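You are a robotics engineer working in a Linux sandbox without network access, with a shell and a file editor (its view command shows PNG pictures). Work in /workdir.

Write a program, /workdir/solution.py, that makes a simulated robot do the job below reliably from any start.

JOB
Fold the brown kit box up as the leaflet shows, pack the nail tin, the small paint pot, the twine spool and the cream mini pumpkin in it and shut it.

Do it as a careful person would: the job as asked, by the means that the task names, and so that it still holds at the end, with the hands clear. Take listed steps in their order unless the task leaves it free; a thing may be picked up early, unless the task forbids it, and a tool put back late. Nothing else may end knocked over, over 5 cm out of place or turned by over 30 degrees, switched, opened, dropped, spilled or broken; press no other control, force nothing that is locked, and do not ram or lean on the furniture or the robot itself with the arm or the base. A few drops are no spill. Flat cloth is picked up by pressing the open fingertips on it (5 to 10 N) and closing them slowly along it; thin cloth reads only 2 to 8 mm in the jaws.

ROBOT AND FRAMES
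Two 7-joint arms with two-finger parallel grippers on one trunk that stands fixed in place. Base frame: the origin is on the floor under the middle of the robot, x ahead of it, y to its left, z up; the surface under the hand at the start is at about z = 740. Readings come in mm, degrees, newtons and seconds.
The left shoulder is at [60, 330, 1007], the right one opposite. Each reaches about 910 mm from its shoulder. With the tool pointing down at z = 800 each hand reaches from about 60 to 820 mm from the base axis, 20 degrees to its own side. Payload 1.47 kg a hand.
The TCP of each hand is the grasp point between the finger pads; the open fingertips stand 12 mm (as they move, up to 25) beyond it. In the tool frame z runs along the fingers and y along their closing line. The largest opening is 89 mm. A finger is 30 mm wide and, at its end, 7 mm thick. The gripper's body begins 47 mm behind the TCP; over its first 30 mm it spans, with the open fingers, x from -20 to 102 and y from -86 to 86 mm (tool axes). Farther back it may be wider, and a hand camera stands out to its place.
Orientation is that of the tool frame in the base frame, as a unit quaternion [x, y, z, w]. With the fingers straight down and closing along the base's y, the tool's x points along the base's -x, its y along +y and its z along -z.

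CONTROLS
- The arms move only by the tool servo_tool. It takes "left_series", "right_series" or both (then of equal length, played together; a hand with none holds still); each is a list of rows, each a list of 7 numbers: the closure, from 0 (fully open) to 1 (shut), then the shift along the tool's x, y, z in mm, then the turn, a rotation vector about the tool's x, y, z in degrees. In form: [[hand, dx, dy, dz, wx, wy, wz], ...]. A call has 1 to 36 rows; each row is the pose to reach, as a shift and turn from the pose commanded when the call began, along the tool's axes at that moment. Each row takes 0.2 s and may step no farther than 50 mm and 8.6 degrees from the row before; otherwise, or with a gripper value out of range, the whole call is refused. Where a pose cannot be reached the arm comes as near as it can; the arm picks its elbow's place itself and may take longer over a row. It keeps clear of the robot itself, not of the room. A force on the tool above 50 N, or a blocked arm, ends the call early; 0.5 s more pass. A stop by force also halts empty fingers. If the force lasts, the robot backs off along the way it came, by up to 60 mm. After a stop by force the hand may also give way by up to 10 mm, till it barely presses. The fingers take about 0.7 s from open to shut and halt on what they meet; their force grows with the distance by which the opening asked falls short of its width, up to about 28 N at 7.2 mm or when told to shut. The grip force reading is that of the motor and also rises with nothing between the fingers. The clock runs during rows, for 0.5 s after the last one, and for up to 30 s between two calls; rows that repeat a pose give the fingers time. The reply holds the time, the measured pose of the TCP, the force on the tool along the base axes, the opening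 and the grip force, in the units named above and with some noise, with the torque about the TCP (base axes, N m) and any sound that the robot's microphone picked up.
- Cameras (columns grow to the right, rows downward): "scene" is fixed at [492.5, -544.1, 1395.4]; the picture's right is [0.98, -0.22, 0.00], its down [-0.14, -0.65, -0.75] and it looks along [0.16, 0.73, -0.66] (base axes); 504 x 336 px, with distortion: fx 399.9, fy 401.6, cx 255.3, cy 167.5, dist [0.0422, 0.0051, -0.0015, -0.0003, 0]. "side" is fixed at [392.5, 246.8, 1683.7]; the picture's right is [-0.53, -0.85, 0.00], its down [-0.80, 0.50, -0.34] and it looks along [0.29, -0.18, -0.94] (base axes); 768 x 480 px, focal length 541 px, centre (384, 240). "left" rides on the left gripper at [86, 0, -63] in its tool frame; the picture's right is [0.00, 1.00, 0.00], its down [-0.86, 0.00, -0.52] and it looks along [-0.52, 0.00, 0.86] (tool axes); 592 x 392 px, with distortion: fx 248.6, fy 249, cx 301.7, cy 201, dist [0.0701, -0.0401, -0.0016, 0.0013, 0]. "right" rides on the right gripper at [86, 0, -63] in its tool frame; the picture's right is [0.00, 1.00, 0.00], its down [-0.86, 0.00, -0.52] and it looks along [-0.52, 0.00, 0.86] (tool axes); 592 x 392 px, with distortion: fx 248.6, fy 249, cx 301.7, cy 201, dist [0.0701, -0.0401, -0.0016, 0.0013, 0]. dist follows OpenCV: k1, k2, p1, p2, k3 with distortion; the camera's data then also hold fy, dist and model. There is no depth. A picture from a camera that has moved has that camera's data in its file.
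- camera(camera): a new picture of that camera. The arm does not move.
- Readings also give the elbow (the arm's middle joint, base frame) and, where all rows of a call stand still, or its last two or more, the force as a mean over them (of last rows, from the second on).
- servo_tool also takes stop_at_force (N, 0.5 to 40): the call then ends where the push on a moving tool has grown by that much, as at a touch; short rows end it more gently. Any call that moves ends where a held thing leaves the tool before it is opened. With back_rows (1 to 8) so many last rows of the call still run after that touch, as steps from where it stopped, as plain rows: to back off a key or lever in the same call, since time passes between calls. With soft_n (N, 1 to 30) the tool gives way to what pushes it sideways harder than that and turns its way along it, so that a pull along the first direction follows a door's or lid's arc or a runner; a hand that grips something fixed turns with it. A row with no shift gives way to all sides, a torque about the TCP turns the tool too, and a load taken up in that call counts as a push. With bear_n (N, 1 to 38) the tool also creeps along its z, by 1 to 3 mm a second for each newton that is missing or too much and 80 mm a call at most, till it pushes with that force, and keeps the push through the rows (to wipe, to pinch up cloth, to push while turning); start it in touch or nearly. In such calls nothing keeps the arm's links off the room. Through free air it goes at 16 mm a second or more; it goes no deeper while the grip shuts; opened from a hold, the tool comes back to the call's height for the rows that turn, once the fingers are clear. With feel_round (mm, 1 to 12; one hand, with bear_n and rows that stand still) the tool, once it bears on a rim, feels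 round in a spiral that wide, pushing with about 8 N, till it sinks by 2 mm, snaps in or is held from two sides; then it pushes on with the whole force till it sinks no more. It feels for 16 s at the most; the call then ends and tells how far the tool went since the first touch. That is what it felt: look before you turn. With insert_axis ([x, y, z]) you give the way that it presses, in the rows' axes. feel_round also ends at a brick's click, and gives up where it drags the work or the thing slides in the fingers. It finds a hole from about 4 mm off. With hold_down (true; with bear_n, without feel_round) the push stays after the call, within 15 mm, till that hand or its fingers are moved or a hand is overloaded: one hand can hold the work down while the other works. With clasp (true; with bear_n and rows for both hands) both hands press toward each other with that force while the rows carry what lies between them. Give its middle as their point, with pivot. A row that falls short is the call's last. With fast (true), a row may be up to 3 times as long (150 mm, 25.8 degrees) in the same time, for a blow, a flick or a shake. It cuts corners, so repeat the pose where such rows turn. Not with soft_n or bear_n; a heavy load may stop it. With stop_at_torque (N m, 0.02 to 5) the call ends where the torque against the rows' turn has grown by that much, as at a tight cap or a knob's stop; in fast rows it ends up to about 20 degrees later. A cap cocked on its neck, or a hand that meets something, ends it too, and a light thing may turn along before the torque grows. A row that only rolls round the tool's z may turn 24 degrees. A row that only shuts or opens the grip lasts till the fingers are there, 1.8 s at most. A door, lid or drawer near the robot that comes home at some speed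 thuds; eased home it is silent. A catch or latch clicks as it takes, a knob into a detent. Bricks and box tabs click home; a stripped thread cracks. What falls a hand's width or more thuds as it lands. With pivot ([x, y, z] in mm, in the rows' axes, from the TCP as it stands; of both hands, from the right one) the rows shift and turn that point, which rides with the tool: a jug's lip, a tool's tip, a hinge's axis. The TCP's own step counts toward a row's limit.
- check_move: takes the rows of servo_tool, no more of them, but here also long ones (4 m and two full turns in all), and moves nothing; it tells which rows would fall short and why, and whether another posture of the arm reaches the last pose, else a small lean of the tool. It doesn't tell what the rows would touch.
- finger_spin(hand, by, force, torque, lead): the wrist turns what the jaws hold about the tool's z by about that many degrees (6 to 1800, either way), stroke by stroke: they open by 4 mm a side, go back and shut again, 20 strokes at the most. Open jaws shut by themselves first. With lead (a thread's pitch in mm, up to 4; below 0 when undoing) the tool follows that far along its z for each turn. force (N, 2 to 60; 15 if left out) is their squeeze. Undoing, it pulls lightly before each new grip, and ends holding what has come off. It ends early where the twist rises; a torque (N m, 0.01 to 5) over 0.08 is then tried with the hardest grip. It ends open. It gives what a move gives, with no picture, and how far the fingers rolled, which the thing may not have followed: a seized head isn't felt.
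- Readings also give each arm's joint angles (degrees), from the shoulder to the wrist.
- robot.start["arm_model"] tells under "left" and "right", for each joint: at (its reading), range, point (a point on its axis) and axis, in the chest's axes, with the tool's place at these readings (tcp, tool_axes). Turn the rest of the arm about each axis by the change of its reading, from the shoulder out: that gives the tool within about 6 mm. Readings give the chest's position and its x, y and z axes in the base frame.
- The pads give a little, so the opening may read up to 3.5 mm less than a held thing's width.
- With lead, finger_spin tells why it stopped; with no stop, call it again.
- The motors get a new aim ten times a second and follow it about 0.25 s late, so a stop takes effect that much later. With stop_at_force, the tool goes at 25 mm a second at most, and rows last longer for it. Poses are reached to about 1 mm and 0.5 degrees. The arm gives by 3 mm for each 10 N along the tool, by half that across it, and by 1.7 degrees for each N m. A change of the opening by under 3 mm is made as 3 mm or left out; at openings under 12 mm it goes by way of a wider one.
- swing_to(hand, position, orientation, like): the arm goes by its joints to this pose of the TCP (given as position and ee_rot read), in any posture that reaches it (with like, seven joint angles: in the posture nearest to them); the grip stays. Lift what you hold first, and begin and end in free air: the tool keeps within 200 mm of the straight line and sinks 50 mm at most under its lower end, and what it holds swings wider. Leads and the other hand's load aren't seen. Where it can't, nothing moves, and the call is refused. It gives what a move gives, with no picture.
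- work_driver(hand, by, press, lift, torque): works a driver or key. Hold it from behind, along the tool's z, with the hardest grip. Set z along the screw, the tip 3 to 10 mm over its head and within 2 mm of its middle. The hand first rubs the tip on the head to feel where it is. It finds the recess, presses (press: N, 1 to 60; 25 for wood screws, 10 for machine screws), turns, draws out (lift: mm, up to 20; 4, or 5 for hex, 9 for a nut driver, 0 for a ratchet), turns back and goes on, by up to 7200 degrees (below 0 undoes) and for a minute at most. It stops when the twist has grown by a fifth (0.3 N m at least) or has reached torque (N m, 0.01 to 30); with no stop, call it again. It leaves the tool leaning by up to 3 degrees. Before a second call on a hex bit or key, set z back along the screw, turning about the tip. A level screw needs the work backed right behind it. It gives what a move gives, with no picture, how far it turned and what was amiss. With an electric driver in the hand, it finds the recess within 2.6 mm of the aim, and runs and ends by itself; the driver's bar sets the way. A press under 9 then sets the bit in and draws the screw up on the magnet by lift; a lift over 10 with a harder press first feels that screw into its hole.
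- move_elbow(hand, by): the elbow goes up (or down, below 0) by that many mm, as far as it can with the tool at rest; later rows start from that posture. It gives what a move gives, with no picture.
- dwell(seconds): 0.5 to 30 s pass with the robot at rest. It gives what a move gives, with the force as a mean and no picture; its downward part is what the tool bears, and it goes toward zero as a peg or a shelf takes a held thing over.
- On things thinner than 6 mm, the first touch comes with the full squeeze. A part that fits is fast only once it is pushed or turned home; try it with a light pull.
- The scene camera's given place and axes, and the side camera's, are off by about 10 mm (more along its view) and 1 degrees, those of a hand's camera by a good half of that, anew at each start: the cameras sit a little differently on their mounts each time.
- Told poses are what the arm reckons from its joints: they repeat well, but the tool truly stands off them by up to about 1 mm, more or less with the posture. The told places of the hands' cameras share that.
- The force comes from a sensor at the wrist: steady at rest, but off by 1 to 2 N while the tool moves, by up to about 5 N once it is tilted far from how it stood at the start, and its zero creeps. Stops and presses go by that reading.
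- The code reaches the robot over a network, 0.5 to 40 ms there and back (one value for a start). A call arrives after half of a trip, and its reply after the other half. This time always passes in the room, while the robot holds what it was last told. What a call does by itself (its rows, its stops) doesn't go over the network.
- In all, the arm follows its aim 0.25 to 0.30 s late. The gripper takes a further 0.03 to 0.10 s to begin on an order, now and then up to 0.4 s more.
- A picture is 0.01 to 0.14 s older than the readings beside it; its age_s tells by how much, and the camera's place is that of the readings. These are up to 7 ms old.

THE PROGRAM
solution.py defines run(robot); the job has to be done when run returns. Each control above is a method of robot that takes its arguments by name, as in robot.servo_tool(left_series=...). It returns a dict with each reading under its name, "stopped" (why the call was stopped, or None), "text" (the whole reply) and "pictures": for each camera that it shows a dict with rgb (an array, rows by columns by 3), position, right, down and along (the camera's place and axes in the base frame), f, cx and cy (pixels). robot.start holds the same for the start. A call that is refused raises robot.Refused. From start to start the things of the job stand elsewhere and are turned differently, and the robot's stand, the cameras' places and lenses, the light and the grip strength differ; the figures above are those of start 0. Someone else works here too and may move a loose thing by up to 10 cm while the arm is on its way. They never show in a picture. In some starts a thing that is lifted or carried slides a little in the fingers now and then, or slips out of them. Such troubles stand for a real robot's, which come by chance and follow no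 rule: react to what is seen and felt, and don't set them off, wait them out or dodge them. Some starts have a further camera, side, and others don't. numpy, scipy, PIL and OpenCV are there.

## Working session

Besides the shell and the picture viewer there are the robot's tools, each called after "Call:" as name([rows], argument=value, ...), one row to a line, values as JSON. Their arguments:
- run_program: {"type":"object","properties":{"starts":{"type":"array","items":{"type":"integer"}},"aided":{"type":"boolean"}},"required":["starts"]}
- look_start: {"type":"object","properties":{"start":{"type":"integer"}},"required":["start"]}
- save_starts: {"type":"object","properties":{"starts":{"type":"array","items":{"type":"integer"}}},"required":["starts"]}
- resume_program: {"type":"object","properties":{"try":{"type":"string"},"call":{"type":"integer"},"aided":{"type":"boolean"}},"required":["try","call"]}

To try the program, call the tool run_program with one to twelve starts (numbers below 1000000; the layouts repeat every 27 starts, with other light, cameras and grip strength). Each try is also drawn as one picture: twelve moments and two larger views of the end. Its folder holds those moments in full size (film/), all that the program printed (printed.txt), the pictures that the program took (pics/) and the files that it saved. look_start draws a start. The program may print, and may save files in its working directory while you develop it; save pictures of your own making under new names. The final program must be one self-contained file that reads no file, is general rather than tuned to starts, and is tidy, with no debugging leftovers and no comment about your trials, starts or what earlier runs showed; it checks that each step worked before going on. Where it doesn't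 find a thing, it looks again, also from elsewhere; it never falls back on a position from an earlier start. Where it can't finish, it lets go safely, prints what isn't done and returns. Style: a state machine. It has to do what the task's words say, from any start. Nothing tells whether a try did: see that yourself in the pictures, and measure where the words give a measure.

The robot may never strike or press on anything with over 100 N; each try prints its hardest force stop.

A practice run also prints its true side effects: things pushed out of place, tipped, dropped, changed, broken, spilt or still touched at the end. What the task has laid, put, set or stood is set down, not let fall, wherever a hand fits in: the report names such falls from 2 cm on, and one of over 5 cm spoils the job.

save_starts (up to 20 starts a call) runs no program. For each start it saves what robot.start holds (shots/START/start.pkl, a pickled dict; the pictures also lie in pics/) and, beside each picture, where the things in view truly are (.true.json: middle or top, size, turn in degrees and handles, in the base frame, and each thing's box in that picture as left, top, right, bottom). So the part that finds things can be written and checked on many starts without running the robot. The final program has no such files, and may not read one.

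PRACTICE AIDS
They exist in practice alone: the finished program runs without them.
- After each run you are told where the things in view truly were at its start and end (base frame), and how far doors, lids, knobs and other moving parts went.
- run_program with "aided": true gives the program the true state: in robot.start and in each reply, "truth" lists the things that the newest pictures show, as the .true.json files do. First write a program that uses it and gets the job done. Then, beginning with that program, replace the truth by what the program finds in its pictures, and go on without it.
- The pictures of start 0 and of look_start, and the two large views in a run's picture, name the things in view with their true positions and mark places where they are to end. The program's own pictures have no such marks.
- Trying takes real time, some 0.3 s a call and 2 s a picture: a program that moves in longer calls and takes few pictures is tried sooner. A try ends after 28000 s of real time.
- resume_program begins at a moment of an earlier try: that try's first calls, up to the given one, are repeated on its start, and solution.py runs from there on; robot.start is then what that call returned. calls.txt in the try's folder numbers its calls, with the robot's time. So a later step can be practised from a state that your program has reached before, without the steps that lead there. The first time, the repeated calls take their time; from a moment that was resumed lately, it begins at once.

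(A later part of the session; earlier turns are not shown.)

```bash
cd /workdir; sed -n 1,420p dev/c_job.py
```

```text
# ---------------------------------------------------------------- the job

CLEAR, HIGH, FINGER = 115.0, 215.0, 8.0
INSIDE_EDGE, CARRY = 46.0, 82.0
SIDES = {-1: "near", 1: "far"}
Grasp = namedtuple("Grasp", "name hand heading tilt")
SLOTS = [np.array([u, v, CARD]) for u in (-37.0, 37.0) for v in (-22.0, 34.0)]


class Job:
    """The states of the job. Each is a method that gives the next state's name, or raises Trouble."""

    def __init__(self, robot):
        self.robot, self.arms, self.eyes = robot, Arms(robot), Eyes(robot)
        self.box, self.angles, self.fixed_cameras = None, {}, []
        self.things, self.packed, self.grasp = {}, {}, None
        self.pressed, self.failures, self.interrupted = {}, Counter(), None

    # ------------------------------------------------------------ small moves

    @property
    def lid_hand(self):
        return HANDS[self.box.mirror < 0]

    @property
    def front_hand(self):
        return HANDS[self.box.mirror > 0]

    def outward(self, hand):
        """The direction along the box toward this hand's end."""
        return V if hand == self.lid_hand else -V

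    def by_edge(self, inside, y):
        """The box's frame when it lies square to the table's edge, its middle this far inside it."""
        edge = self.eyes.edge
        return Frame(*edge.to_base(inside * U + y * V)[:2], edge.heading, self.box.mirror)

    def card_points(self, frame):
        """The outlines of the box's panels as seen from above, when it lies at this frame."""
        return np.concatenate([RIMS[name][0] @ matrix.T + shift
                               for name, (matrix, shift) in fold_up(frame, self.angles).items()])[:, :2]

    def room(self, frame, places):
        """How far the card at this frame stays from the nearest of some places."""
        card = self.card_points(frame)
        return min([np.linalg.norm(card - place, axis=1).min() for place in places], default=np.inf)

    def work_place(self, inside):
        """A place at the table's edge where both hands reach the box well and it keeps clear of the things."""
        frames = [self.by_edge(inside, y * self.box.mirror) for y in range(-65, 40, 10)]
        return max(frames, key=lambda frame: min(self.room(frame, self.things.values()), 52))

    def pinch(self, hand, pose, what):
        self.arms.move(hand, pose.opened(0))
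        require(self.arms.width(hand) > 1.2, f"the fingers missed the {what}")

    def press(self, poses, force):
        """Goes down to poses that just touch, then on till each hand bears this force, straight down."""
        arms = self.arms
        arms.move_both({hand: [pose.shifted(10 * Z)] for hand, pose in poses.items()})
        free = {hand: arms.force(hand) for hand in poses}
        offsets = {hand: np.array([-0.1, 0, -0.55]) * force for hand in poses}
        for _ in range(5):
            arms.move_both({hand: [pose.shifted(offsets[hand])] for hand, pose in poses.items()}, pace=8)
            self.pressed.update(offsets)
            borne = {hand: arms.force(hand) - free[hand] for hand in poses}
            if all(f[2] > 0.85 * force and np.hypot(*f[:2]) < 0.5 + 0.07 * force for f in borne.values()):
                return
            for hand, f in borne.items():
                offsets[hand] = offsets[hand] + np.append(0.6 * f[:2], -np.clip((force - f[2]) / 1.6, -3, 6))
        require(min(f[2] for f in borne.values()) > force / 2, "there is nothing under the fingers to press on")

    def rise(self, *hands, height=CLEAR):
        """Eases off what the hands press on and takes them straight up."""
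        paths = {}
        for hand in hands:
            eased = self.arms.aim[hand].shifted(-self.pressed.pop(hand, 0 * Z))
            tips = eased.height()
            if tips < height - 1:
                paths[hand] = [eased, eased.shifted(min(5, height - tips) * Z), eased.shifted((height - tips) * Z)]
        if paths:
            self.arms.move_both(paths)

    def travel(self, hand, pose, swing=False):
        """Goes through free air. Where the hand has far to turn it swings by the joints, high above everything."""
        if swing or np.linalg.norm(self.arms.aim[hand].spin(pose)) > 100 or self.arms.twisted(hand):
            self.rise(hand, height=HIGH)
            self.arms.swing(hand, pose.shifted(max(HIGH - pose.height(), 0) * Z))
        self.arms.move(hand, pose)

    def park(self, hand):
        self.rise(hand, height=140)
        self.travel(hand, Frame(430, SHOULDERS[hand][1], 0).pose(HIGH * Z, -Z, U, OPEN))

    def holding_pose(self, frame, hand, u, away):
        out = self.outward(hand)
        return frame.pose(u * U + away * out + 6.5 * Z, leaning(out, 30), U)

    def hold_down(self, hand, u=0.0, away=32.0):
        """Holds the box's bottom down with shut fingers that lean out of the other hand's way."""
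        pose = self.holding_pose(self.box, hand, u, away)
        self.travel(hand, pose.shifted(CLEAR * Z))
        self.press({hand: pose}, 25)

    # ------------------------------------------------------------ looking

    def survey(self):
        """Finds the flat blank and the table's edge, and learns from them how the cameras really sit."""
        arms, eyes, again = self.arms, self.eyes, self.failures["survey"]
        for error in eyes.errors.values():
            error[:] = 0
        views = [eyes.view(camera, None if again else picture) for camera, picture in self.robot.start["pictures"].items()]
        rough = eyes.rough_box(views, {})
        middle = Frame(540, np.clip(rough.to_base(69 * V)[1], -90, 170) if rough else 50, 0)
        ends, height = {"left": V, "right": -V}, (210 + 50 * again) * Z
        for hand, out in ends.items():
            arms.swing(hand, middle.pose(170 * out + height, -Z, out, OPEN))
        views += [eyes.view(hand) for hand in HANDS]
        arms.move_both({hand: [middle.pose(50 * U + 140 * out + height, leaning(out, 20), U, OPEN)]
                        for hand, out in ends.items()})
        views += [eyes.view(hand) for hand in HANDS]
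        close = [view for view in views if view.camera in HANDS]
        rough, eyes.edge = eyes.rough_box(views, {}), eyes.find_edge(close)
        require(rough, "the flat box is not to be seen")
        box, _, met = eyes.fit(views, rough, {}, calibrate=eyes.cameras, reaches=(30, 20, 12, 7, 4))
        require(np.mean(met) > 0.45, "the flat box's outline is unclear")
        eyes.edge = eyes.find_edge(close)
        require(eyes.edge, "the table's edge is not to be seen")
        self.box = box
        self.fixed_cameras = [view.camera for view, share in zip(views, met) if view.camera not in HANDS and share > 0.4]
        seen = find_things(close, list(THINGS), table_grid(CELL, 0, 540, 940, -420, 540), box)
        self.things = {name: place for name, place in seen.items() if self.room(box, [place]) > 25}
        self.dev.compare('survey', met)  #dev
        self.dev.things()  #dev
        return "lay_out"

    def looking_pose(self, hand):
        out = self.outward(hand)
        return self.box.pose(40 * U + 30 * V + 150 * out + 180 * Z, leaning(out, 20), U, OPEN)

    def look(self, *creases, back_off=True):
        """Measures the box's place and these creases, and gives the pictures."""
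        arms, eyes = self.arms, self.eyes
        if back_off:
            self.rise(*HANDS)
            arms.move_both({hand: [self.looking_pose(hand)] for hand in HANDS})
        views = [eyes.view(camera) for camera in (*HANDS, *self.fixed_cameras)]
        self.dev.before(creases)  #dev
        box, angles, met = self.measure(views, self.box, creases, (14, 7, 4))
        if np.mean(met) < 0.36:
            rough = eyes.rough_box(views, self.angles, [box.mirror]) or self.box
            box, angles, met = max((box, angles, met), self.measure(views, rough, creases, (30, 20, 12, 7, 4)),
                                   key=lambda result: np.mean(result[2]))
            print('  searched', met)  #dev
        require(np.mean(met) > 0.27, "the box is not to be seen as it should be")
        self.box, self.angles = box, angles
        self.dev.compare('look', met)  #dev
        return views

    def measure(self, views, box, creases, reaches):
        box, angles, met = self.eyes.fit(views, box, self.angles, creases, reaches=reaches)
        likeliest = dict(angles)
        for crease in creases:
            likeliest[crease] = self.eyes.likeliest(views, box, likeliest, crease, np.arange(0, angles[crease] - 17, 12))
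        return (box, angles, met) if likeliest == angles else self.eyes.fit(views, box, likeliest, creases)

    def check(self, least, *creases):
        for crease in creases:
            require(self.angles[crease] >= least, f"the {crease} stands at only {self.angles[crease]:.0f} degrees")

    # ------------------------------------------------------------ the blank to the table's edge

    def drag(self, goal):
        """Slides the flat blank to another place with a hand on its front wall and one on its back wall."""
        arms, start = self.arms, self.box
        poses = {hand: self.holding_pose(start, hand, 0, 108) for hand in HANDS}
        arms.move_both({hand: [pose.shifted(CLEAR * Z)] for hand, pose in poses.items()})
        self.press(poses, 10)
        count = max(np.linalg.norm(goal.origin - start.origin) / 14, abs(goal.heading - start.heading) / 4)
        frames = [Frame(*(start.origin + part * (goal.origin - start.origin))[:2],
                        start.heading + part * (goal.heading - start.heading), start.mirror)
                  for part in steps(0, 1, 1 / max(count, 1))]
        arms.move_both({hand: [self.holding_pose(frame, hand, 0, 108).shifted(self.pressed[hand]) for frame in frames]
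                        for hand in HANDS})
        self.box = goal

    def lay_out(self):
        """Brings the blank to where its near side overhangs the table's edge, so that a finger gets under it."""
        goal = self.work_place(85)
        for _ in range(3):
            self.drag(goal)
            self.look()
            if np.linalg.norm(self.box.origin - goal.origin) < 12 and abs(self.box.heading - goal.heading) < 3.5:
                return "near_side"
        raise Trouble("the flat box does not follow the fingers")

    # ------------------------------------------------------------ sides and ears

    def under_edge(self, hinge, out, length, angle, lean, camera, width=OPEN, bite=13.0):
        """The pose in which the outer pad bears a panel that stands at this angle: on its edge, later on its face."""
        along = out * cosd(angle) + Z * sind(angle)
        edge = hinge + Z * CARD / 2 + length * along + CARD / 2 * (out * sind(angle) - Z * cosd(angle))
        slope = along if angle > 90 - lean else -leaning(out, lean)
        return self.box.pose(edge - bite * slope, leaning(out, lean), camera, width, out)

    def near_side(self):
        """Lifts the overhanging side from below and creases it well past upright, as it springs back."""
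        arms, hand = self.arms, self.front_hand

        def bearing(angle):
            return self.under_edge(-SIDE_HINGE * U - 45 * V, -U, 48.5, angle, 28, -V, bite=15)

        self.hold_down(self.lid_hand, 20)
        below = bearing(0).shifted(-13 * Z)
        above = below.back(70)
        self.travel(hand, above.shifted(60 * Z))
        arms.move(hand, above, below, *[bearing(angle) for angle in steps(0, 143, 9)])
        arms.wait(4)
        arms.move(hand, *[bearing(angle) for angle in steps(143, 62, 12)])
        self.angles["near side"] = 77
        self.look("near side")
        self.check(66, "near side")
        return "far_side"

    def side_grip(self, frame, sign, angle, tilt=0.0, width=0.0):
        """A pose on the near (-1) or far (1) side at its angle, with the blank tipped over the table's edge."""
        tip = turn(V, -tilt)
        along = sign * U * cosd(angle) + Z * sind(angle)
        point = (INSIDE_EDGE + sign * SIDE_HINGE) * U - sign * 50 * V + Z * CARD / 2 + 21 * along
        return frame.pose(tip @ point - INSIDE_EDGE * U, -tip @ along, -sign * V, width)

    def far_side(self):
        """Tips the blank over the table's edge by its near side, which lifts the far side into the other hand."""
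        arms, holder, hand = self.arms, self.lid_hand, self.front_hand
        angle, goal = self.angles["near side"], self.by_edge(INSIDE_EDGE, self.box.origin[1])
        grip = self.side_grip(self.box, -1, angle, width=30)
        astride = self.side_grip(goal, 1, 47, 17, OPEN)
        self.travel(hand, astride.shifted(50 * Z + 8 * goal.axes[:, 0]))
        self.travel(holder, grip.back(90))
        arms.move(holder, grip)
        self.pinch(holder, self.side_grip(self.box, -1, angle), "near side")
        arms.move(holder, self.side_grip(goal, -1, angle), self.side_grip(goal, -1, angle, 17), pace=15)
        self.box = goal
        arms.move(hand, astride.shifted(8 * goal.axes[:, 0]), astride)
        self.pinch(hand, self.side_grip(goal, 1, 47, 17), "far side")
        free = self.side_grip(goal, -1, angle, 17, 36)
        arms.move(holder, free)
        arms.move(holder, free.back(60), free.back(90).shifted(goal.axes @ (130 * V + 50 * Z)))
        arms.move(hand, *[self.side_grip(goal, 1, angle) for angle in steps(64, 136, 7)])
        arms.wait(2)
        arms.move(hand, *[self.side_grip(goal, 1, angle) for angle in steps(129, 84, 7)])
        arms.jaws(hand, 30)
        self.angles["far side"] = 77
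        self.look("near side", "far side")
        self.check(66, "far side")
        return "ears"

    def fold_ear(self, hand, sign, fold=146):
        """Takes an ear between the fingers and turns it about its crease."""
        arms, out, side = self.arms, self.outward(hand), self.angles[SIDES[sign] + " side"]

        def on_ear(angle, width, tilt=88.0):
            up = sign * U * cosd(tilt) + Z * sind(tilt)
            along = out * cosd(angle) + (Z * cosd(tilt) - sign * U * sind(tilt)) * sind(angle)
            point = sign * SIDE_HINGE * U + EAR_HINGE * out + 26 * up + 41 * along
            return self.box.pose(point, -up, -sign * along, width)

        first = on_ear(0, 34, side)
        self.travel(hand, first.back(65))
        arms.move(hand, first)
        self.pinch(hand, on_ear(0, 0, side), "ear")
        arms.move(hand, *[on_ear(angle, 0) for angle in steps(0, fold, 7)])
        require(arms.width(hand) > 1.2, "the ear slipped out of the fingers")
        arms.wait(3)
        arms.move(hand, *[on_ear(angle, 0) for angle in steps(fold, fold - 49, 7)], on_ear(fold - 56, 0, side))
        arms.jaws(hand, 30)
        self.rise(hand, height=90)

    def ears(self):
        for end, hand, holder in (("front", self.front_hand, self.lid_hand), ("back", self.lid_hand, self.front_hand)):
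            flat = [sign for sign, side in SIDES.items() if f"{side} {end} ear" not in self.angles]
            if flat:
                self.hold_down(holder, 15, 48)
                for sign in flat:
                    self.fold_ear(hand, sign)
                    self.angles[f"{SIDES[sign]} {end} ear"] = 83
                self.look("near side", "far side")
        return "front_wall"

    # ------------------------------------------------------------ the front wall

    def front_wall(self):
        """Lifts the front wall by its overhanging corner and creases it."""
        arms, hand = self.arms, self.front_hand

        def bearing(angle):
            across = np.interp(angle, [20, 60], [-70, -20])
            return self.under_edge(-END_HINGE * V + across * U, -V, 102, angle, 40, U, 40, 15)

        self.hold_down(self.lid_hand, 0, 42)
        below = bearing(0).shifted(-8 * Z)
        above = below.back(60)
        self.travel(hand, above.shifted(50 * Z))
        arms.move(hand, above, below)
        arms.move(hand, *[bearing(angle) for angle in steps(0, 92, 7)])
        arms.wait(2)
        arms.move(hand, *[bearing(angle) for angle in steps(92, 40, 13)])
        arms.move(hand, bearing(40).back(50))
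        self.angles["front wall"] = 46
        self.look("near side", "far side", "front wall")
        self.check(33, "front wall")
        return "inner_wall"

    def hold_sides(self):
        """Lays the open fingers across both back ears and presses them down, which stands both sides upright."""
        arms, hand, along = self.arms, self.lid_hand, leaning(V, 80)

        def on_ears(height, width):
            return self.box.pose(84 * V + (height + 15) * Z + 22 * along, along, Z, width)

        self.travel(hand, on_ears(CLEAR, OPEN))
        arms.move(hand, on_ears(66, OPEN))
        arms.move(hand, on_ears(50, OPEN), pace=5)
        arms.move(hand, on_ears(42, 80), pace=2)
        arms.jaws(hand, OPEN)
        arms.bear(hand, 24)
        self.angles.update({"near side": 92, "far side": 92})
        self.look("near side", "far side", "front wall", back_off=False)

    def behind_wall(self, angle):
        """The pose in which the back of the shut fingers bears the front wall at this angle."""
        pose = self.under_edge(-END_HINGE * V + 15 * U, -V, 102, angle, 40, U, 0, 15)
        return pose.shifted(self.box.axes @ (-7 * (V * cosd(40) + Z * sind(40))))

    def roll_pose(self, roll):
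        """The leading fingertip on the inner wall, rolled over by this angle; the other finger backs the front wall."""
        def direction(angle):
            return V * sind(angle) + Z * cosd(angle)

        reach = np.interp(roll, [0, 60, 90, 120, 180], [38, 46, 42, 37, 40])
        point = (-END_HINGE * V + (CARD / 2 + WALL) * Z + 6.7 * direction(min(0.85 * roll, 88))
                 + reach * direction(roll) + CARD / 2 * direction(roll - 90) - V * np.interp(roll, [50, 80], [7, 0]))
        lean = np.interp(roll, [90, 120, 150, 170], [40, 27, 10, 0])
        backing = -END_HINGE - np.interp(roll, [100, 150], [4, 1.5])
        width = (point[1] - backing) / cosd(lean) if roll > 85 else 66
        return self.box.pose(point + 15 * U, leaning(-V, lean), U, width, V)

    def inner_wall(self):
        """Rolls the inner wall over the front ears and presses the wall's top till both tabs click into their slots."""
        arms, hand, presser = self.arms, self.front_hand, self.lid_hand
        self.hold_sides()
        first = self.angles["front wall"] - 24
        arms.move(hand, self.behind_wall(first).shifted(self.box.axes @ (-45 * V + 55 * Z)), self.behind_wall(first))
        arms.move(hand, *[self.behind_wall(wall) for wall in steps(first, 80, 10)], self.roll_pose(0))
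        arms.move(hand, *[self.roll_pose(roll) for roll in steps(0, 180, 4)])
        arms.jaws(hand, 0)
        self.dev.angles('shut', presser)  #dev
        require(6 < arms.width(hand) < 14, "the inner wall did not roll in")
        arms.ease()
        self.rise(presser, height=125)
        top = self.box.pose(-40 * U - 82 * V + 59 * Z, leaning((-0.7, 0.7, 0), 45), U + V)
        self.travel(presser, top.shifted(self.box.axes @ (-20 * U + 110 * V + 65 * Z)))
        arms.move(presser, top.shifted(self.box.axes @ (-20 * U + 70 * V + 40 * Z)), top.shifted(15 * Z))
        self.press({presser: top}, 24)
        arms.jaws(hand, 22)
        for _ in range(6):
            self.dev.angles(f'clicks {arms.clicks} {arms.force(presser)}')  #dev
            if arms.clicks >= 2:
                break
            arms.jaws(hand, 0)
            arms.jaws(hand, 22)
        self.rise(presser)
        arms.move(presser, arms.aim[presser].shifted(self.box.axes @ (110 * V + 40 * Z)))
        self.travel(presser, self.looking_pose(presser))
        require(arms.clicks >= 2, "the tabs did not click home")
        self.angles.update({"near side": 89, "far side": 89, "front wall": 90, "wall top": 83, "inner wall": 97})
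        self.look()
        return "back_wall"

    # ------------------------------------------------------------ back wall and lid

    def wall_grip(self, frame, width=0.0):
        return frame.pose(10 * U - 78.3 * V + 20 * Z, leaning(U, 22), U, width)

    def hold_front(self):
        """Takes hold of the finished front wall, unless the hand has it already."""
        arms, hand, grip = self.arms, self.front_hand, self.wall_grip(self.box, 30)
        if arms.aim[hand].width > 0:
            arms.move(hand, grip.back(70), grip)
            self.pinch(hand, grip, "front wall")

    def look_at_lid(self, *creases):
        self.rise(self.lid_hand, height=150)
        self.travel(self.lid_hand, self.box.pose(40 * U + 300 * V + 230 * Z, leaning(V, 20), U, OPEN))
        self.look("back wall", *creases, back_off=False)

    def behind(self, hinge, out, length, angle, lean, camera, bite=13.0):
        """The pose in which the shut fingers bear a panel from behind: on its edge at first, later on its face."""
        along, face = out * cosd(angle) + Z * sind(angle), out * sind(angle) - Z * cosd(angle)
        edge = hinge + length * along + CARD / 2 * face
        axis, back = leaning(out, lean), Z * sind(lean) - out * cosd(lean)
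        if angle < 90 - lean:
            point = edge + bite * axis - FINGER * back
        else:
            point = edge - bite * along + FINGER * abs(back @ face) * face
        return self.box.pose(point, axis, camera)

    def tuck_ear(self, sign, fold=160):
        """Sweeps a back ear well past its place with the back of the shut fingers, so that it stays inside."""
        arms, hand = self.arms, self.lid_hand

        def behind(angle, gap=0.0):
            along, face = V * cosd(angle) - sign * U * sind(angle), V * sind(angle) + sign * U * cosd(angle)
            point = sign * SIDE_HINGE * U + EAR_HINGE * V + 24 * Z + 30 * along + (9 + gap) * face
            return self.box.pose(point, -Z, -sign * along, 0)

        first = behind(70, 14)
        self.travel(hand, first.shifted(65 * Z))
        arms.move(hand, first, *[behind(angle) for angle in steps(70, fold, 7)])
```

```bash
cd /workdir; sed -n '421,$p' dev/c_job.py
```

```text
        self.dev.angles('ear')  #dev
        arms.wait(2)
        arms.move(hand, behind(fold - 25), behind(fold - 50).shifted(25 * Z), behind(fold - 60).shifted(65 * Z))
        self.angles[SIDES[sign] + " back ear"] = 95

    def back_wall(self):
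        """Creases the back wall by lifting the lid's overhanging wing, then slides the box in over the table."""
        arms, hand, holder = self.arms, self.lid_hand, self.front_hand

        def behind(angle):
            pose = self.under_edge(END_HINGE * V - 98 * U, V, 194, angle, 40, U, 0, np.interp(angle, [0, 60], [15, 28]))
            return pose.shifted(self.box.axes @ (7 * (V * cosd(40) - Z * sind(40))))

        self.hold_front()
        for sign in SIDES:
            self.tuck_ear(sign)
        below = behind(0).shifted(-6 * Z)
        above = below.back(60)
        self.travel(hand, above.shifted(80 * Z))
        arms.move(hand, above, below)
        arms.move(hand, *[behind(angle) for angle in steps(0, 102, 6)])
        self.dev.angles('back')  #dev
        arms.move(hand, *[behind(angle) for angle in steps(102, 25, 9)])
        arms.move(hand, behind(25).back(70))
        self.angles["back wall"] = 33
        self.look_at_lid()
        self.check(20, "back wall")
        goal = self.work_place(max(55, 510 - self.eyes.edge.origin[0]))
        arms.move(holder, self.wall_grip(goal).shifted(Z), pace=12)
        self.box = goal
        self.look_at_lid("lid")
        return "wings"

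    def lid_axes(self, back, lid=0.0):
        """The lid's hinge, the direction along the lid and that of its inner face."""
        hinge = END_HINGE * V + Z * CARD / 2 + WALL * (V * cosd(back) + Z * sind(back))
        return hinge, V * cosd(back + lid) + Z * sind(back + lid), Z * cosd(back + lid) - V * sind(back + lid)

    def fold_lid_part(self, part):
        """Takes the near wing (-1), the far wing (1) or the flap (0) between the fingers and turns it over."""
        arms, hand, back = self.arms, self.lid_hand, self.angles["back wall"]

        def on_part(back, angle, width):
            hinge, along, face = self.lid_axes(back)
            panel = (part * U if part else along) * cosd(angle) + face * sind(angle)
            if part:
                return self.box.pose(hinge + 82 * part * U + 110 * along + 22 * panel, -panel * sind(30) - along * cosd(30), panel, width)
            return self.box.pose(hinge + 153 * along + 18 * panel, -panel, U, width)

        low, fold = (back, 127) if part else (4, 140)
        astride = on_part(back, 25, OPEN)
        self.travel(hand, astride.back(45).shifted(40 * Z))
        arms.move(hand, astride.back(45), astride, on_part(back, 25, 45), on_part(back, 25, 0))
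        self.pinch(hand, on_part(back, 25, 0), "wing" if part else "flap")
        arms.move(hand, *[on_part(back + min(1.5 * share, 1) * (low - back), 25 + (fold - 25) * share, 0)
                          for share in steps(0, 1, 0.06)])
        self.dev.angles('lid part')  #dev
        arms.wait(3)
        released = on_part(back if part else 12, 0.6 * fold, 50)
        arms.move(hand, *[on_part(back if part else 8, angle, 0) for angle in steps(fold, 0.6 * fold, 7)],
                  released, released.back(50).shifted(20 * Z))

    def wings(self):
        self.hold_front()
        for sign, side in SIDES.items():
            if self.angles.get(side + " wing", 0) < 58:
                self.fold_lid_part(sign)
                self.angles[side + " wing"] = 72
        self.look_at_lid("near wing", "far wing")
        self.check(58, "near wing", "far wing")
        return "flap"

    def flap(self):
        self.hold_front()
        self.fold_lid_part(0)
        self.arms.jaws(self.front_hand, 30)
        self.angles.update({"flap": 80, "back wall": 11, "lid": 0})
        self.look("back wall", "flap")
        self.check(60, "flap")
        return "find"

    # ------------------------------------------------------------ packing

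    def overview(self):
        """Pictures of the table from above, after trouble from other places each time."""
        x, y = [(640, 180), (700, 270), (580, 300), (710, 130)][self.failures["find"] % 4]
        for hand, sign in zip(HANDS, (1, -1)):
            self.rise(hand, height=160)
            self.travel(hand, Frame(x, sign * y, 0).pose(235 * Z, leaning(-U, 28), U, OPEN))
        return [self.eyes.view(hand) for hand in HANDS]

    def find(self):
        """Finds the things that are not packed yet. One that lies in the box, but not in a slot, is still to do."""
        missing = [name for name in THINGS if name not in self.packed]
        views = [self.eyes.view(hand) for hand in HANDS] + self.overview()
        self.things = find_things(views, missing, table_grid(CELL, 0, 390, 960, -440, 560), self.box, self.packed.values())
        self.dev.things(views)  #dev
        require(self.things, f"the {missing[0]} is not to be seen")
        return "pick"

    def plan_grasp(self, name):
        """The hand, its heading and its tilt that reach a thing and keep the fingers clear of everything else."""
        place, radius = self.things[name], THINGS[name][0]
        others = [(spot, THINGS[other][0]) for other, spot in {**self.things, **self.packed}.items() if other != name]
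        obstacles = np.array([(*spot, size) for spot, size in others] + [(*spot, 2) for spot in self.card_points(self.box)])
        plans = []
        for hand, shoulder in SHOULDERS.items():
            away = place - shoulder
            for offset in range(-75, 76, 15):
                spot = Frame(*place, bearing_of(away) + offset)
                tilts = [tilt for tilt in range(0, 45, 2) if np.linalg.norm(away - WRIST * sind(tilt) * spot.axes[:2, 0]) < REACH]
                fingers = spot.to_base([(u, side * (radius + 18), 0) for u in (-12, 0, 12) for side in (-1, 1)])
                room = (np.linalg.norm(fingers[:, None, :2] - obstacles[:, :2], axis=2) - obstacles[:, 2]).min()
                if tilts:
                    cost = tilts[0] + 0.1 * abs(offset) + 0.01 * np.linalg.norm(away) + 4 * max(18 - room, 0)
                    plans.append((cost, Grasp(name, hand, spot.heading, tilts[0])))
        require(plans, f"the {name} is out of reach")
        return min(plans)[1]

    def holding(self, frame, foot, toward, width):
        """The pose that holds the thing standing at this point, low enough for the pads to lie on its widest part."""
        tilt, across = self.grasp.tilt, 2 * THINGS[self.grasp.name][0]
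        along, upward = leaning(toward, tilt), leaning(toward, tilt + 90)
        raised = max(3.5 + 15 * sind(tilt) - 15 + 9 * cosd(tilt), 0) / max(sind(tilt), 0.1)
        return frame.pose(foot + 15 * Z + 9 * along + raised * upward, along, -toward, across).opened(width)

    def in_box(self, place):
        return bool(np.all(np.abs(self.box.from_base((*place, TABLE))[:2]) < END_HINGE))

    def over_thing(self, height, width):
        place = self.things[self.grasp.name]
        return self.holding(Frame(*place, self.grasp.heading), (height + CARD * self.in_box(place)) * Z, -U, width)

    def aim_at_thing(self):
        """Measures the thing's place from close by. Tells how far off it was."""
        name, hand = self.grasp[:2]
        x, y = place = self.things[name]
        seen = find_things([self.eyes.view(hand)], [name], table_grid(CELL, 0, x - 60, x + 60, y - 60, y + 60), self.box, least=0.28)
        self.dev.aimed(name, place, seen)  #dev
        require(name in seen and np.linalg.norm(seen[name] - place) < 16, f"the {name} is no longer where it was")
        self.things[name] = seen[name]
        return np.linalg.norm(seen[name] - place)

    def check_hold(self):
        require(34 < self.arms.width(self.grasp.hand) < 58, f"the {self.grasp.name} is not in the fingers")

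    def pick(self):
        """Takes a thing: first one that lies astray in the box, else the one that needs the hand tilted most."""
        arms = self.arms
        self.grasp = max(map(self.plan_grasp, self.things), key=lambda grasp: (self.in_box(self.things[grasp.name]), grasp.tilt))
        name, hand = self.grasp[:2]
        wide = 2 * THINGS[name][0] + 24
        self.park(HANDS[hand == "left"])
        self.travel(hand, self.over_thing(100, wide), swing=True)
        for height in (100, 50, 45):
            arms.move(hand, self.over_thing(height, wide))
            moved = self.aim_at_thing()
        require(moved < 4, f"the {name} does not stand still")
        require(not arms.move(hand, self.over_thing(40, wide), self.over_thing(0, wide), pace=5, stop_at_force=4),
                "the fingers came down on something")
        arms.jaws(hand, 30)
        self.check_hold()
        arms.carrying = hand
        arms.move(hand, self.over_thing(CARRY, 30), pace=10)
        self.check_hold()
        return "place"

    def set_down(self, pose, early):
        """Lowers the held thing till it stands, at this pose or at most `early` mm above it, and lets it go."""
        arms, hand = self.arms, self.grasp.hand
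        touched = arms.move(hand, pose.shifted(15 * Z), pace=5, stop_at_force=4)
        touched = touched or arms.move(hand, pose.shifted(-8 * Z), pace=3, stop_at_force=3)
        self.check_hold()
        self.dev.note(f'touch {bool(touched)} {arms.aim[hand].position[2] - pose.position[2]:.1f} w{arms.width(hand):.1f}')  #dev
        require(arms.aim[hand].position[2] < pose.position[2] + early, f"the {self.grasp.name} touches too early")
        arms.carrying = None
        arms.jaws(hand, arms.width(hand) + 10)
        self.rise(hand)

    def beside_box(self):
        """Where the carried thing passes the lid's wing on its way in, the hand leaning toward its shoulder."""
        along_box = self.box.from_base((*self.things[self.grasp.name], TABLE))[1]
        place = self.box.to_base((140, np.clip(along_box, -100, 60), 0))[:2]
        return self.holding(Frame(*place, bearing_of(place - SHOULDERS[self.grasp.hand])), CARRY * Z, -U, 30)

    def place(self):
        """Sets the held thing into the free slot that lies farthest from the hand's own end of the box."""
        arms, (name, hand) = self.arms, self.grasp[:2]
        out = self.outward(hand)
        taken = [spot for other, spot in {**self.things, **self.packed}.items() if other != name]
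        free = [slot for slot in SLOTS if all(np.linalg.norm(self.box.to_base(slot)[:2] - spot) > 49 for spot in taken)]
        require(free, "the box has no free slot")
        slot = min(free, key=lambda slot: slot @ out)
        goal = self.holding(self.box, slot, out, 30)
        arms.move(hand, *[self.beside_box()] * (not self.in_box(self.things[name])), goal.shifted((CARRY - CARD) * Z))
        self.check_hold()
        self.set_down(goal, 18)
        self.packed[name] = self.box.to_base(slot)[:2]
        del self.things[name]
        self.dev.packed(name)  #dev
        if self.things:
            return "pick"
        self.look("back wall")
        return "raise_lid" if len(self.packed) == len(THINGS) else "find"

    # ------------------------------------------------------------ shutting

    def raise_lid(self):
        """Swings the lid up from behind, past upright, which stands the back wall up and creases the lid's hinge."""
        arms, hand, holder = self.arms, self.lid_hand, self.front_hand
        grip = self.box.pose(-SIDE_HINGE * U - 28 * V + 32 * Z, leaning(-V, 35), -V, 28)
        self.travel(holder, grip.shifted(80 * Z))
        arms.move(holder, grip.shifted(30 * Z), grip, pace=20)
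        self.pinch(holder, grip, "near side")

        def raising(angle):
            return self.behind(END_HINGE * V + 1.5 * Z, V, 201, angle, 40, U, np.interp(angle, [10, 60], [13, 28]))

        def lowering(angle):
            return self.behind(END_HINGE * V + 49.5 * Z, V, 153, angle, 40, U, 28)

        below = raising(5.5)
        above = below.shifted(30 * V @ self.box.axes.T)
        self.travel(hand, above.shifted(130 * Z))
        arms.move(hand, above, below)
        arms.move(hand, *[raising(angle) for angle in steps(6, 98, 6)], *[lowering(angle) for angle in steps(103, 128, 4)])
        arms.wait(3)
        self.dev.angles('raised')  #dev
        arms.jaws(holder, 28)
        arms.move(holder, grip.back(70))
        self.angles.update({"back wall": 91, "lid": 36})
        self.dev.probe('raised')  #dev
        return "tuck_wings"

    def lid_rim(self, gape, part):
        """The crease of the near wing (-1), far wing (1) or flap (0): a point on it, the way out, the lid's normal."""
        along, face = Z * sind(gape) - V * cosd(gape), Z * cosd(gape) + V * sind(gape)
        hinge = END_HINGE * V + (WALL + CARD / 2) * Z
        return (hinge + 82 * part * U + 112 * along, part * U, face) if part else (hinge + 153 * along, along, face)

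    def astride(self, gape, part, push):
        """One finger holds the lid at this gape, the other stands this far outside a wing's or the flap's crease."""
        rim, out, face = self.lid_rim(gape, part)
        lean, inset = (33, 46) if part else (28, 43)
        return self.box.pose(rim - inset * out + CARD / 2 * face, -face * cosd(lean) - out * sind(lean),
                             np.cross(U, face) if part else U, (inset + push) / cosd(lean), -out)

    def beside_wing(self, gape, push):
        rim, out, face = self.lid_rim(gape, 1)
        return self.box.pose(rim + (push + 14) * out - 25 * face, leaning(V, 42) * cosd(20) - U * sind(20), U)

    def tuck_wings(self):
        """Pushes both wings in from the sides and lowers the lid till they are inside the box."""
        arms, far, near = self.arms, self.lid_hand, self.front_hand
        lift, outside = self.box.axes @ self.lid_rim(50, 1)[2], -self.box.axes[:, 0]
        first = self.astride(50, -1, 26)
        arms.move(near, arms.aim[near].shifted(110 * outside + 70 * Z), first.shifted(65 * lift + 75 * outside))
        self.dev.angles('by')  #dev
        arms.move(near, first.shifted(30 * lift + 12 * outside), first.shifted(12 * lift), first, pace=20)
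        self.dev.angles('near')  #dev
        beside = self.beside_wing(50, 26)
        arms.move(far, arms.aim[far].shifted(20 * lift), beside.shifted(55 * lift), beside)
        stages = ([(50, push) for push in steps(22, -6, 4)] + [(gape, -6) for gape in steps(50, 21, 3)]
                  + [(21, push) for push in steps(-2, 14, 4)])
        arms.move_both({near: [self.astride(gape, -1, push) for gape, push in stages],
                        far: [self.beside_wing(gape, push) for gape, push in stages]}, pace=8)
        self.dev.angles('wings')  #dev
        self.angles.update({"near wing": 88, "far wing": 88, "back wall": 90, "lid": 68})
        self.dev.probe('wings')  #dev
        return "tuck_flap"

    def tuck_flap(self):
        """Backs the box with one hand; the other pushes the flap in behind the front wall and presses the lid down."""
        arms, hand, fence = self.arms, self.front_hand, self.lid_hand
        behind = self.box.pose((END_HINGE + CARD / 2) * V + 24 * Z, leaning(V, 36), U, 84, V)
        arms.move(fence, arms.aim[fence].shifted(70 * Z), behind.shifted(self.box.axes @ (15 * V + 90 * Z)), behind.shifted(self.box.axes @ (12 * V + 15 * Z)))
        arms.move(fence, behind, pace=8)
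        arms.move(hand, arms.aim[hand].shifted(75 * Z))
        first = self.astride(21, 0, 30)
        self.travel(hand, first.shifted(65 * Z))
        arms.move(hand, first.shifted(20 * Z), first, pace=12)
        self.dev.angles('front')  #dev
        arms.move(hand, *[self.astride(21, 0, push) for push in (*steps(26, -7, 4), -7)],
                  *[self.astride(gape, 0, -7) for gape in steps(21, 10, 2)])
        self.dev.angles('flap in')  #dev
        arms.move(hand, *[self.astride(10, 0, push) for push in steps(0, 34, 9)],
                  *[self.astride(gape, 0, 34) for gape in steps(10, -2, 2)])
        arms.wait(3)
        self.angles.update({"flap": 89, "lid": 90})
        views = self.look()
        for crease, others in (("lid", (82, 74, 66)), ("flap", (50, 25, 0)), ("near wing", (70,)), ("far wing", (70,))):
            require(self.eyes.likeliest(views, self.box, self.angles, crease, others) not in others, f"the {crease} is not home")
        return "done"

    # ------------------------------------------------------------ after trouble

    def put_back(self):
        """Sets a thing that is still in the fingers down where it was taken from."""
        arms, hand = self.arms, self.grasp.hand
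        self.check_hold()
        lifted = arms.aim[hand].shifted((self.over_thing(CARRY, 30).height() - arms.aim[hand].height()) * Z)
        arms.move(hand, lifted, *[self.beside_box()] * (not self.in_box(self.things[self.grasp.name])), self.over_thing(CARRY, 30))
        self.set_down(self.over_thing(0, 30), CARRY)

    def withdraw(self, hand):
        arms = self.arms
        if arms.aim[hand].height() < CLEAR + 60:
            if arms.aim[hand].width < arms.width(hand) - 1:
                arms.jaws(hand, min(arms.width(hand) + 16, OPEN))
            self.rise(hand, height=arms.aim[hand].height() + 2 - self.pressed.get(hand, 0 * Z)[2])
            arms.move(hand, arms.aim[hand].back(50))

    def let_go(self):
        """Gets both hands clear, whatever they were doing."""
        arms = self.arms
        moves = [self.put_back] * bool(arms.carrying) + [arms.ease] * bool(arms.bearing)
        moves += [partial(self.withdraw, hand) for hand in HANDS] + [partial(self.rise, hand, height=160) for hand in HANDS]
        for move in moves:
            with suppress(Trouble, self.robot.Refused):
                move()
            arms.carrying = None

    def recover(self):
        """Looks how the box lies now and goes back to where the interrupted step begins."""
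        state = RESUME.get(self.interrupted, self.interrupted)
        if self.box:
            for hand in HANDS:
                self.travel(hand, self.looking_pose(hand).shifted(50 * self.failures["recover"] * Z))
            self.look(*[crease for crease in self.angles if "ear" not in crease], back_off=False)
        return state


STEPS = {  # state: what is still undone while it has not been passed
    "survey": "finding the box",
    "lay_out": "laying it out",
    "near_side": "folding up the first side",
    "far_side": "folding up the second side",
    "ears": "folding in the ears",
    "front_wall": "folding up the front wall",
    "inner_wall": "locking the inner wall",
    "back_wall": "folding up the back wall",
    "wings": "folding the lid's wings",
    "flap": "folding the lid's flap",
    "find": "packing",
    "raise_lid": "shutting the box",
}
RESUME = {"pick": "find", "place": "find", "tuck_wings": "raise_lid", "tuck_flap": "raise_lid"}
TRIES = {"find": 6, "pick": 8, "place": 6}


def report(job):
    states = list(STEPS)
    undone = [STEPS[state] for state in states[states.index(RESUME.get(job.interrupted, job.interrupted)):]]
    unpacked = [name for name in THINGS if name not in job.packed]
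    print("Not done: " + ", ".join(undone) + "." + (" Not in the box: " + ", ".join(unpacked) + ".") * bool(unpacked))


def run(robot):
    job, state = Job(robot), "survey"
    job, state = Dev.wrap(robot)  #dev
    while state != "done":
        try:
            state = getattr(job, state)()
            state = job.dev.next(state)  #dev
        except (Trouble, robot.Refused) as trouble:
            print(f"Trouble in {state}: {trouble}")
            job.let_go()
            job.failures[state] += 1
            if state != "recover":
                job.interrupted = state
            if job.failures[state] >= TRIES.get(state, 3):
                report(job)
                return
            state = "recover"
    print("The box is folded, packed and shut.")
```

```bash
cd /workdir; cat runs/062_start28/log.txt | cut -c1-260; echo; grep -n "far_side" runs/062_start28/moves.txt | cut -c1-260 | head -14; echo; for s in 22 8 12 3 17 20 25; do echo == $s; grep "far_side" runs/062_start$s/moves.txt | cut -c1-230 | sed -n 5,8p; done
```

```text
16s #8 survey1 [565.9  70.6] -10.3 met[98 93 91 83 90 92 94 95]  | d[ 0.2 -0.6] 0.3 t0  edge 395.4 0.24
  16s #8 things l tin[787. 192.]:0.74 e1.1 t pot[811.  28.]:0.54 e2.1 spool[ 768. -116.]:0.71 e0.5 mpkin[ 606. -189.]:0.86 e0.7
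35s #20 look3 [488.4  28.6] -1.6 met[72 93 98 77]  | d[-0.4 -0.6] -0.4 t0  
63s #36 look4 [489.3  28.5] -1.4 met[85 97 94 75] sN=79 | d[-0.3 -0.5] 0.4 t0 feN=-1 
!! 84 far_side:854 left hand out of reach, approached as far as the arm can: row 6 (row 6: the arm would meet the robot's body; short by 31.0 mm and 0.0 degrees)
Trouble in far_side: a pose is out of reach
99s #61 look5 [416.   28.9] -3.3 met[46 51 44 42]  | d[-2.  0.] -0.7 t0 sF=23 
!! 117 far_side:854 left hand out of reach, approached as far as the arm can: row 6 (row 6: the arm would meet the robot's body; short by 30.0 mm and 0.0 degrees)
Trouble in far_side: a pose is out of reach
132s #85 look6 [415.8  29.5] -1.1 met[29 33 62 27]  | d[-9.8  0.3] -1.9 t0 sF=24 
!! 149 far_side:854 left hand out of reach, approached as far as the arm can: row 6 (row 6: the arm would meet the robot's body; short by 33.0 mm and 0.0 degrees)
Trouble in far_side: a pose is out of reach
Not done: folding up the second side, folding in the ears, folding up the front wall, locking the inner wall, folding up the back wall, folding the lid's wings, folding the lid's flap, packing, shutting the box. Not in the box: nail tin, small paint pot, twine

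21:37 far_side:844 servo 66.8 |F [ 50.  -54.5 115.1] F[-0.5  0.3  0.2] w88.8 q[ 14  45  22  70  -4  87 116] |L [ 39.5 179.8 179.9] F[ 0.3 -0.2  0.5] w88.8 q[  7   4  -1 120  24  57  -9]
22:38 far_side:844 servo 67.6 |F [ 50.6 -49.2 109.2] F[-1.1  0.3 -0.2] w88.8 q[ 15  49  21  64  -2  91 123] |L [ 39.6 179.7 179.9] F[ 0.2 -0.2  0.3] w88.8 q[  7   4  -1 120  24  57  -9]
23:39 far_side:845 servo 70.5 |F [ 50.3 -48.8 109.1] F[-1.2  0.2 -0.2] w88.8 q[ 15  49  21  64  -2  91 123] |L [-96.3  59.2 114.6] F[-0.4 -0.2  0.3] w34.0 q[  7 -12  31 148   1  33 119]
24:40 far_side:845 servo 71.2 |F [ 50.3 -48.7 109.1] F[-1.1  0.1 -0.2] w88.8 q[ 15  49  21  64  -2  91 123] |L [-108.1   50.4  109.8] F[-0.2 -0.3  0.5] w30.0 q[  6 -12  34 147  -1  34 130]
25:41 far_side:846 servo 73.0 |F [ 50.3 -48.8 109.1] F[-1.1  0.2 -0.1] w88.8 q[ 15  49  21  64  -2  91 123] |L [-90.5  49.6  21.3] F[-0.4 -0.2  0.8] w30.0 q[  3   8  33 146 -32  21 154]
26:42 far_side:847 servo 74.1 |F [ 50.3 -48.8 109. ] F[-1.1  0.1 -0.3] w88.8 q[ 15  49  21  64  -2  91 123] |L [-90.5  49.4  21.6] F[-0.3 -0.1  0.7] w2.8 q[  3   8  33 146 -32  21 154]
27:43 far_side:848 servo 78.0 |F [ 50.3 -48.8 109. ] F[-1.1  0.3 -0.2] w88.8 q[ 15  49  21  64  -2  91 123] |L [-144.2   46.8    7.9] F[-0.4 -0.3  1.9] w2.8 q[133  27 -68 162  28  -3 131]
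28:44 far_side:850 servo 79.4 |F [ 89.1 -50.8  59.2] F[-0.9  0.1 -0.3] w88.8 q[ 14  51  22  71  -4  84 123] |L [-94.7  50.5   8.1] F[-0.6 -0.5  1.8] w2.8 q[133  27 -68 162  28  -3 131]
29:45 far_side:851 servo 80.7 |F [ 88.7 -50.9  60.2] F[-0.1 -0.2  1.9] w2.8 q[ 14  51  22  68  -4  86 123] |L [-95.   50.6   7.6] F[-3.2  0.3  3.1] w3.2 q[133  27 -68 162  28  -3 131]
30:46 far_side:853 servo 82.2 |F [ 87.6 -51.1  59.5] F[-2.1  0.3  0.5] w2.8 q[ 14  51  22  68  -4  86 123] |L [-95.4  50.6   7.8] F[-0.2  0.2  0.6] w36.0 q[133  27 -68 162  28  -3 131]
31:47 far_side:854 servo 84.1 |F [ 88.5 -50.6  59.6] F[-1.5 -0.1  0.8] w2.8 q[ 15  51  22  67  -4  87 123] |L [-134.7  153.1  121.6] F[-0.2  0.   0.5] w36.0 q[ 175   92 -110  175   70   66   90]
42:62 far_side:844 servo 102.7 |F [118.4 -54.1 118.9] F[-0.7 -0.  -0.3] w88.4 q[ 12  40  23  77  -4  83 111] |L [ 53.9 183.8 180.1] F[0.1 0.1 0.1] w88.8 q[ 115   15 -112  130   40   62  -18]
43:63 far_side:844 servo 103.6 |F [125.  -43.6 108.9] F[-1.  -0.1  0. ] w88.4 q[ 16  49  20  64  -2  91 123] |L [ 53.8 183.7 180.1] F[0.1 0.  0.2] w88.8 q[ 115   16 -112  130   40   62  -18]
44:64 far_side:845 servo 106.5 |F [124.9 -43.5 109.1] F[-1.2 -0.1 -0.2] w88.4 q[ 16  49  20  64  -2  91 123] |L [-108.5   50.5  110.2] F[-0.2  0.2  0.7] w30.0 q[ 153   71 -108  151   66   71   88]

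== 22
57 far_side:846 servo 89.6 |F [ 53.5 -51.  109.6] F[0.1 0.1 0. ] w88.4 q[ 13  50  10  60   1  95 111] |L [-89.3  48.   22.4] F[ 0.1 -0.2  0.3] w30.0 q[ 36  21   8 126 -26  27 158]
58 far_side:847 servo 90.8 |F [ 53.5 -51.  109.5] F[0.2 0.1 0.1] w88.4 q[ 13  50  10  60   1  95 111] |L [-89.5  48.   22.5] F[ 0.2 -0.3  0.3] w3.2 q[ 36  21   8 126 -26  27 158]
59 far_side:848 servo 93.0 |F [ 53.3 -51.1 109.7] F[0.  0.1 0.1] w88.4 q[ 13  50  10  60   1  95 111] |L [-135.9   51.3    8.6] F[-0.6  0.2  1.4] w2.9 q[106  28 -54 141 -25   6 174]
60 far_side:850 servo 94.4 |F [ 89.8 -50.9  58.7] F[0.  0.1 0. ] w88.4 q[ 13  51  10  67   1  87 110] |L [-94.4  48.    8.3] F[-0.5  0.   1.1] w2.9 q[106  28 -54 141 -25   6 174]
== 8
54 far_side:846 servo 88.2 |F [ 56.3 -49.6 108.6] F[ 0.8 -0.5  0.4] w88.8 q[ -1  42  30  80  -8  86 119] |L [-90.7  50.5  21.8] F[0.4 0.3 0.4] w30.0 q[ 23  17  24 132 -31  28 163]
55 far_side:847 servo 89.4 |F [ 56.3 -49.6 108.5] F[ 0.7 -0.5  0.5] w88.8 q[ -1  42  30  80  -8  86 119] |L [-90.5  50.9  21.8] F[ 0.4 -0.2  0.4] w2.9 q[ 23  17  24 132 -31  28 163]
56 far_side:848 servo 91.7 |F [ 56.3 -49.5 108.3] F[ 0.7 -0.7  0.8] w88.8 q[ -1  42  30  80  -8  87 119] |L [-136.4   51.     8.2] F[0.6 0.6 1.7] w2.9 q[118  25 -59 146 -22   8 176]
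57 far_side:850 servo 93.0 |F [ 89.6 -50.   58.9] F[ 1.1 -0.7  0.9] w88.8 q[ -2  44  30  85 -10  80 120] |L [-95.2  51.    8. ] F[-0.4 -0.2  1.2] w2.9 q[118  25 -59 146 -22   8 176]
== 12
44 far_side:846 servo 73.9 |F [ 45.2 -51.  109.3] F[-0.7  0.2  0.1] w88.9 q[ 16  51   5  58   5  96 109] |L [-89.7  50.2  21.4] F[-0.3  0.   0.2] w30.1 q[ 44  21   0 125 -17  28 152]
45 far_side:847 servo 75.1 |F [ 45.2 -51.  109.2] F[-0.7  0.2  0. ] w88.9 q[ 16  51   5  58   5  96 109] |L [-89.6  50.3  20.5] F[0.  0.  0.2] w2.9 q[ 44  21   0 125 -17  28 152]
46 far_side:848 servo 77.3 |F [ 45.1 -51.  109.3] F[-0.4  0.3  0.1] w88.9 q[ 16  51   5  58   5  96 109] |L [-140.8   57.6    7.1] F[-1.2 -0.   0.9] w2.9 q[102  26 -51 141 -28   7 175]
47 far_side:850 servo 78.7 |F [ 87.8 -49.9  59. ] F[-0.5  0.1  0. ] w88.9 q[ 16  52   5  65   5  88 108] |L [-94.7  50.    7. ] F[-0.5 -0.3  0.7] w2.9 q[102  26 -51 141 -28   7 175]
== 3
43 far_side:846 servo 76.6 |F [ 46.6 -48.4 109.7] F[-0.5 -0.4 -0.5] w88.7 q[ 12  39  12  79   2  87 112] |L [-91.1  49.9  23.4] F[ 0.1  0.1 -0.2] w29.9 q[ 24  17  22 133 -34  26 164]
44 far_side:847 servo 77.8 |F [ 46.6 -48.4 109.7] F[-0.5 -0.4 -0.4] w88.7 q[ 12  39  12  79   2  87 112] |L [-91.2  49.9  23.6] F[ 0.1 -0.1  0. ] w2.7 q[ 24  17  22 133 -34  26 164]
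45 far_side:848 servo 80.1 |F [ 46.7 -48.4 109.5] F[-0.4 -0.3 -0.4] w88.7 q[ 12  39  12  79   2  87 112] |L [-146.8   47.6    9.3] F[-0.1 -0.   0.8] w2.7 q[122  27 -62 148 -21   6 176]
46 far_side:850 servo 81.4 |F [ 88.9 -49.7  59.6] F[-0.5 -0.4 -0.4] w88.7 q[ 12  41  11  84   2  79 112] |L [-95.   49.9   9.2] F[-0.3 -0.4  0.8] w2.7 q[122  27 -62 148 -21   6 176]
== 17
43 far_side:846 servo 79.8 |F [ 46.5 -51.4 109.5] F[-0.5 -0.2  0.1] w88.8 q[ 15  51   7  58   4  96 110] |L [-92.7  49.5  23.4] F[ 0.3 -0.2  0. ] w30.4 q[ 49  20  -6 127 -15  25 150]
44 far_side:847 servo 81.0 |F [ 46.5 -51.4 109.5] F[-0.6 -0.2  0.2] w88.8 q[ 15  51   7  58   4  96 110] |L [-92.5  49.7  23.4] F[ 0.6 -0.1  0.3] w2.8 q[ 49  20  -6 127 -16  25 150]
45 far_side:848 servo 83.2 |F [ 46.4 -51.4 109.6] F[-0.3 -0.1  0. ] w88.8 q[ 15  51   7  58   4  96 110] |L [-143.9   54.9    9.1] F[-0.4 -0.2  1.1] w2.8 q[107  27 -56 143 -26   5 174]
46 far_side:850 servo 84.5 |F [ 88.8 -49.9  59. ] F[-0.4 -0.1  0.2] w88.8 q[ 15  52   7  66   4  88 110] |L [-97.3  49.4   9.3] F[-0.1 -0.5  0.7] w2.8 q[107  27 -56 143 -26   5 174]
== 20
55 far_side:846 servo 87.8 |F [ 54.3 -51.8 109.1] F[0.  0.3 0. ] w88.9 q[ 12  39  11  80   2  86 112] |L [-90.8  50.1  21.5] F[-0.3  0.6  0.1] w29.6 q[ 12  20  37 131 -44  31 175]
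56 far_side:847 servo 88.9 |F [ 54.3 -51.9 109.2] F[-0.2  0.2 -0.1] w88.9 q[ 12  38  11  80   2  86 112] |L [-91.   49.9  22. ] F[-0.2  0.4  0.2] w2.9 q[ 12  20  37 131 -44  31 176]
57 far_side:848 servo 91.2 |F [ 54.2 -51.9 109. ] F[-0.1  0.  -0.4] w88.9 q[ 12  39  11  80   2  86 112] |L [-135.2   53.3    8. ] F[-0.1  0.7  1.6] w2.9 q[122  28 -61 147 -19   6 175]
58 far_side:850 servo 92.6 |F [ 89.8 -51.1  59.1] F[ 0.1  0.  -0.4] w88.9 q[ 12  40  11  85   2  79 111] |L [-95.2  49.5   8. ] F[-0.7 -0.   1.1] w2.9 q[122  28 -61 147 -19   6 175]
== 25
57 far_side:846 servo 91.7 |F [ 56.5 -48.8 109.5] F[0.9 0.  0.1] w88.8 q[ 19  38   2  80   8  86 108] |L [-90.6  50.8  22. ] F[-0.3 -0.1 -0.7] w30.4 q[  5  22  43 131 -44  33 172]
58 far_side:847 servo 92.9 |F [ 56.5 -48.8 109.4] F[1.  0.1 0.1] w88.8 q[ 19  38   2  80   8  86 108] |L [-90.4  50.8  22.3] F[-0.   0.6 -0.4] w2.6 q[  5  22  43 131 -44  33 172]
59 far_side:848 servo 95.5 |F [ 56.4 -48.8 109.6] F[ 1.  -0.2  0. ] w88.8 q[ 19  38   2  80   8  86 108] |L [-136.5   50.1    8.3] F[-1.1 -0.   0.5] w2.6 q[119  26 -59 146 -22   8 175]
60 far_side:850 servo 96.8 |F [ 89.8 -49.2  59.2] F[ 0.9 -0.   0.2] w88.8 q[ 19  40   2  85   8  79 107] |L [-94.9  50.5   8.3] F[-0.6 -0.3  0.8] w2.6 q[118  26 -59 146 -22   8 175]
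```

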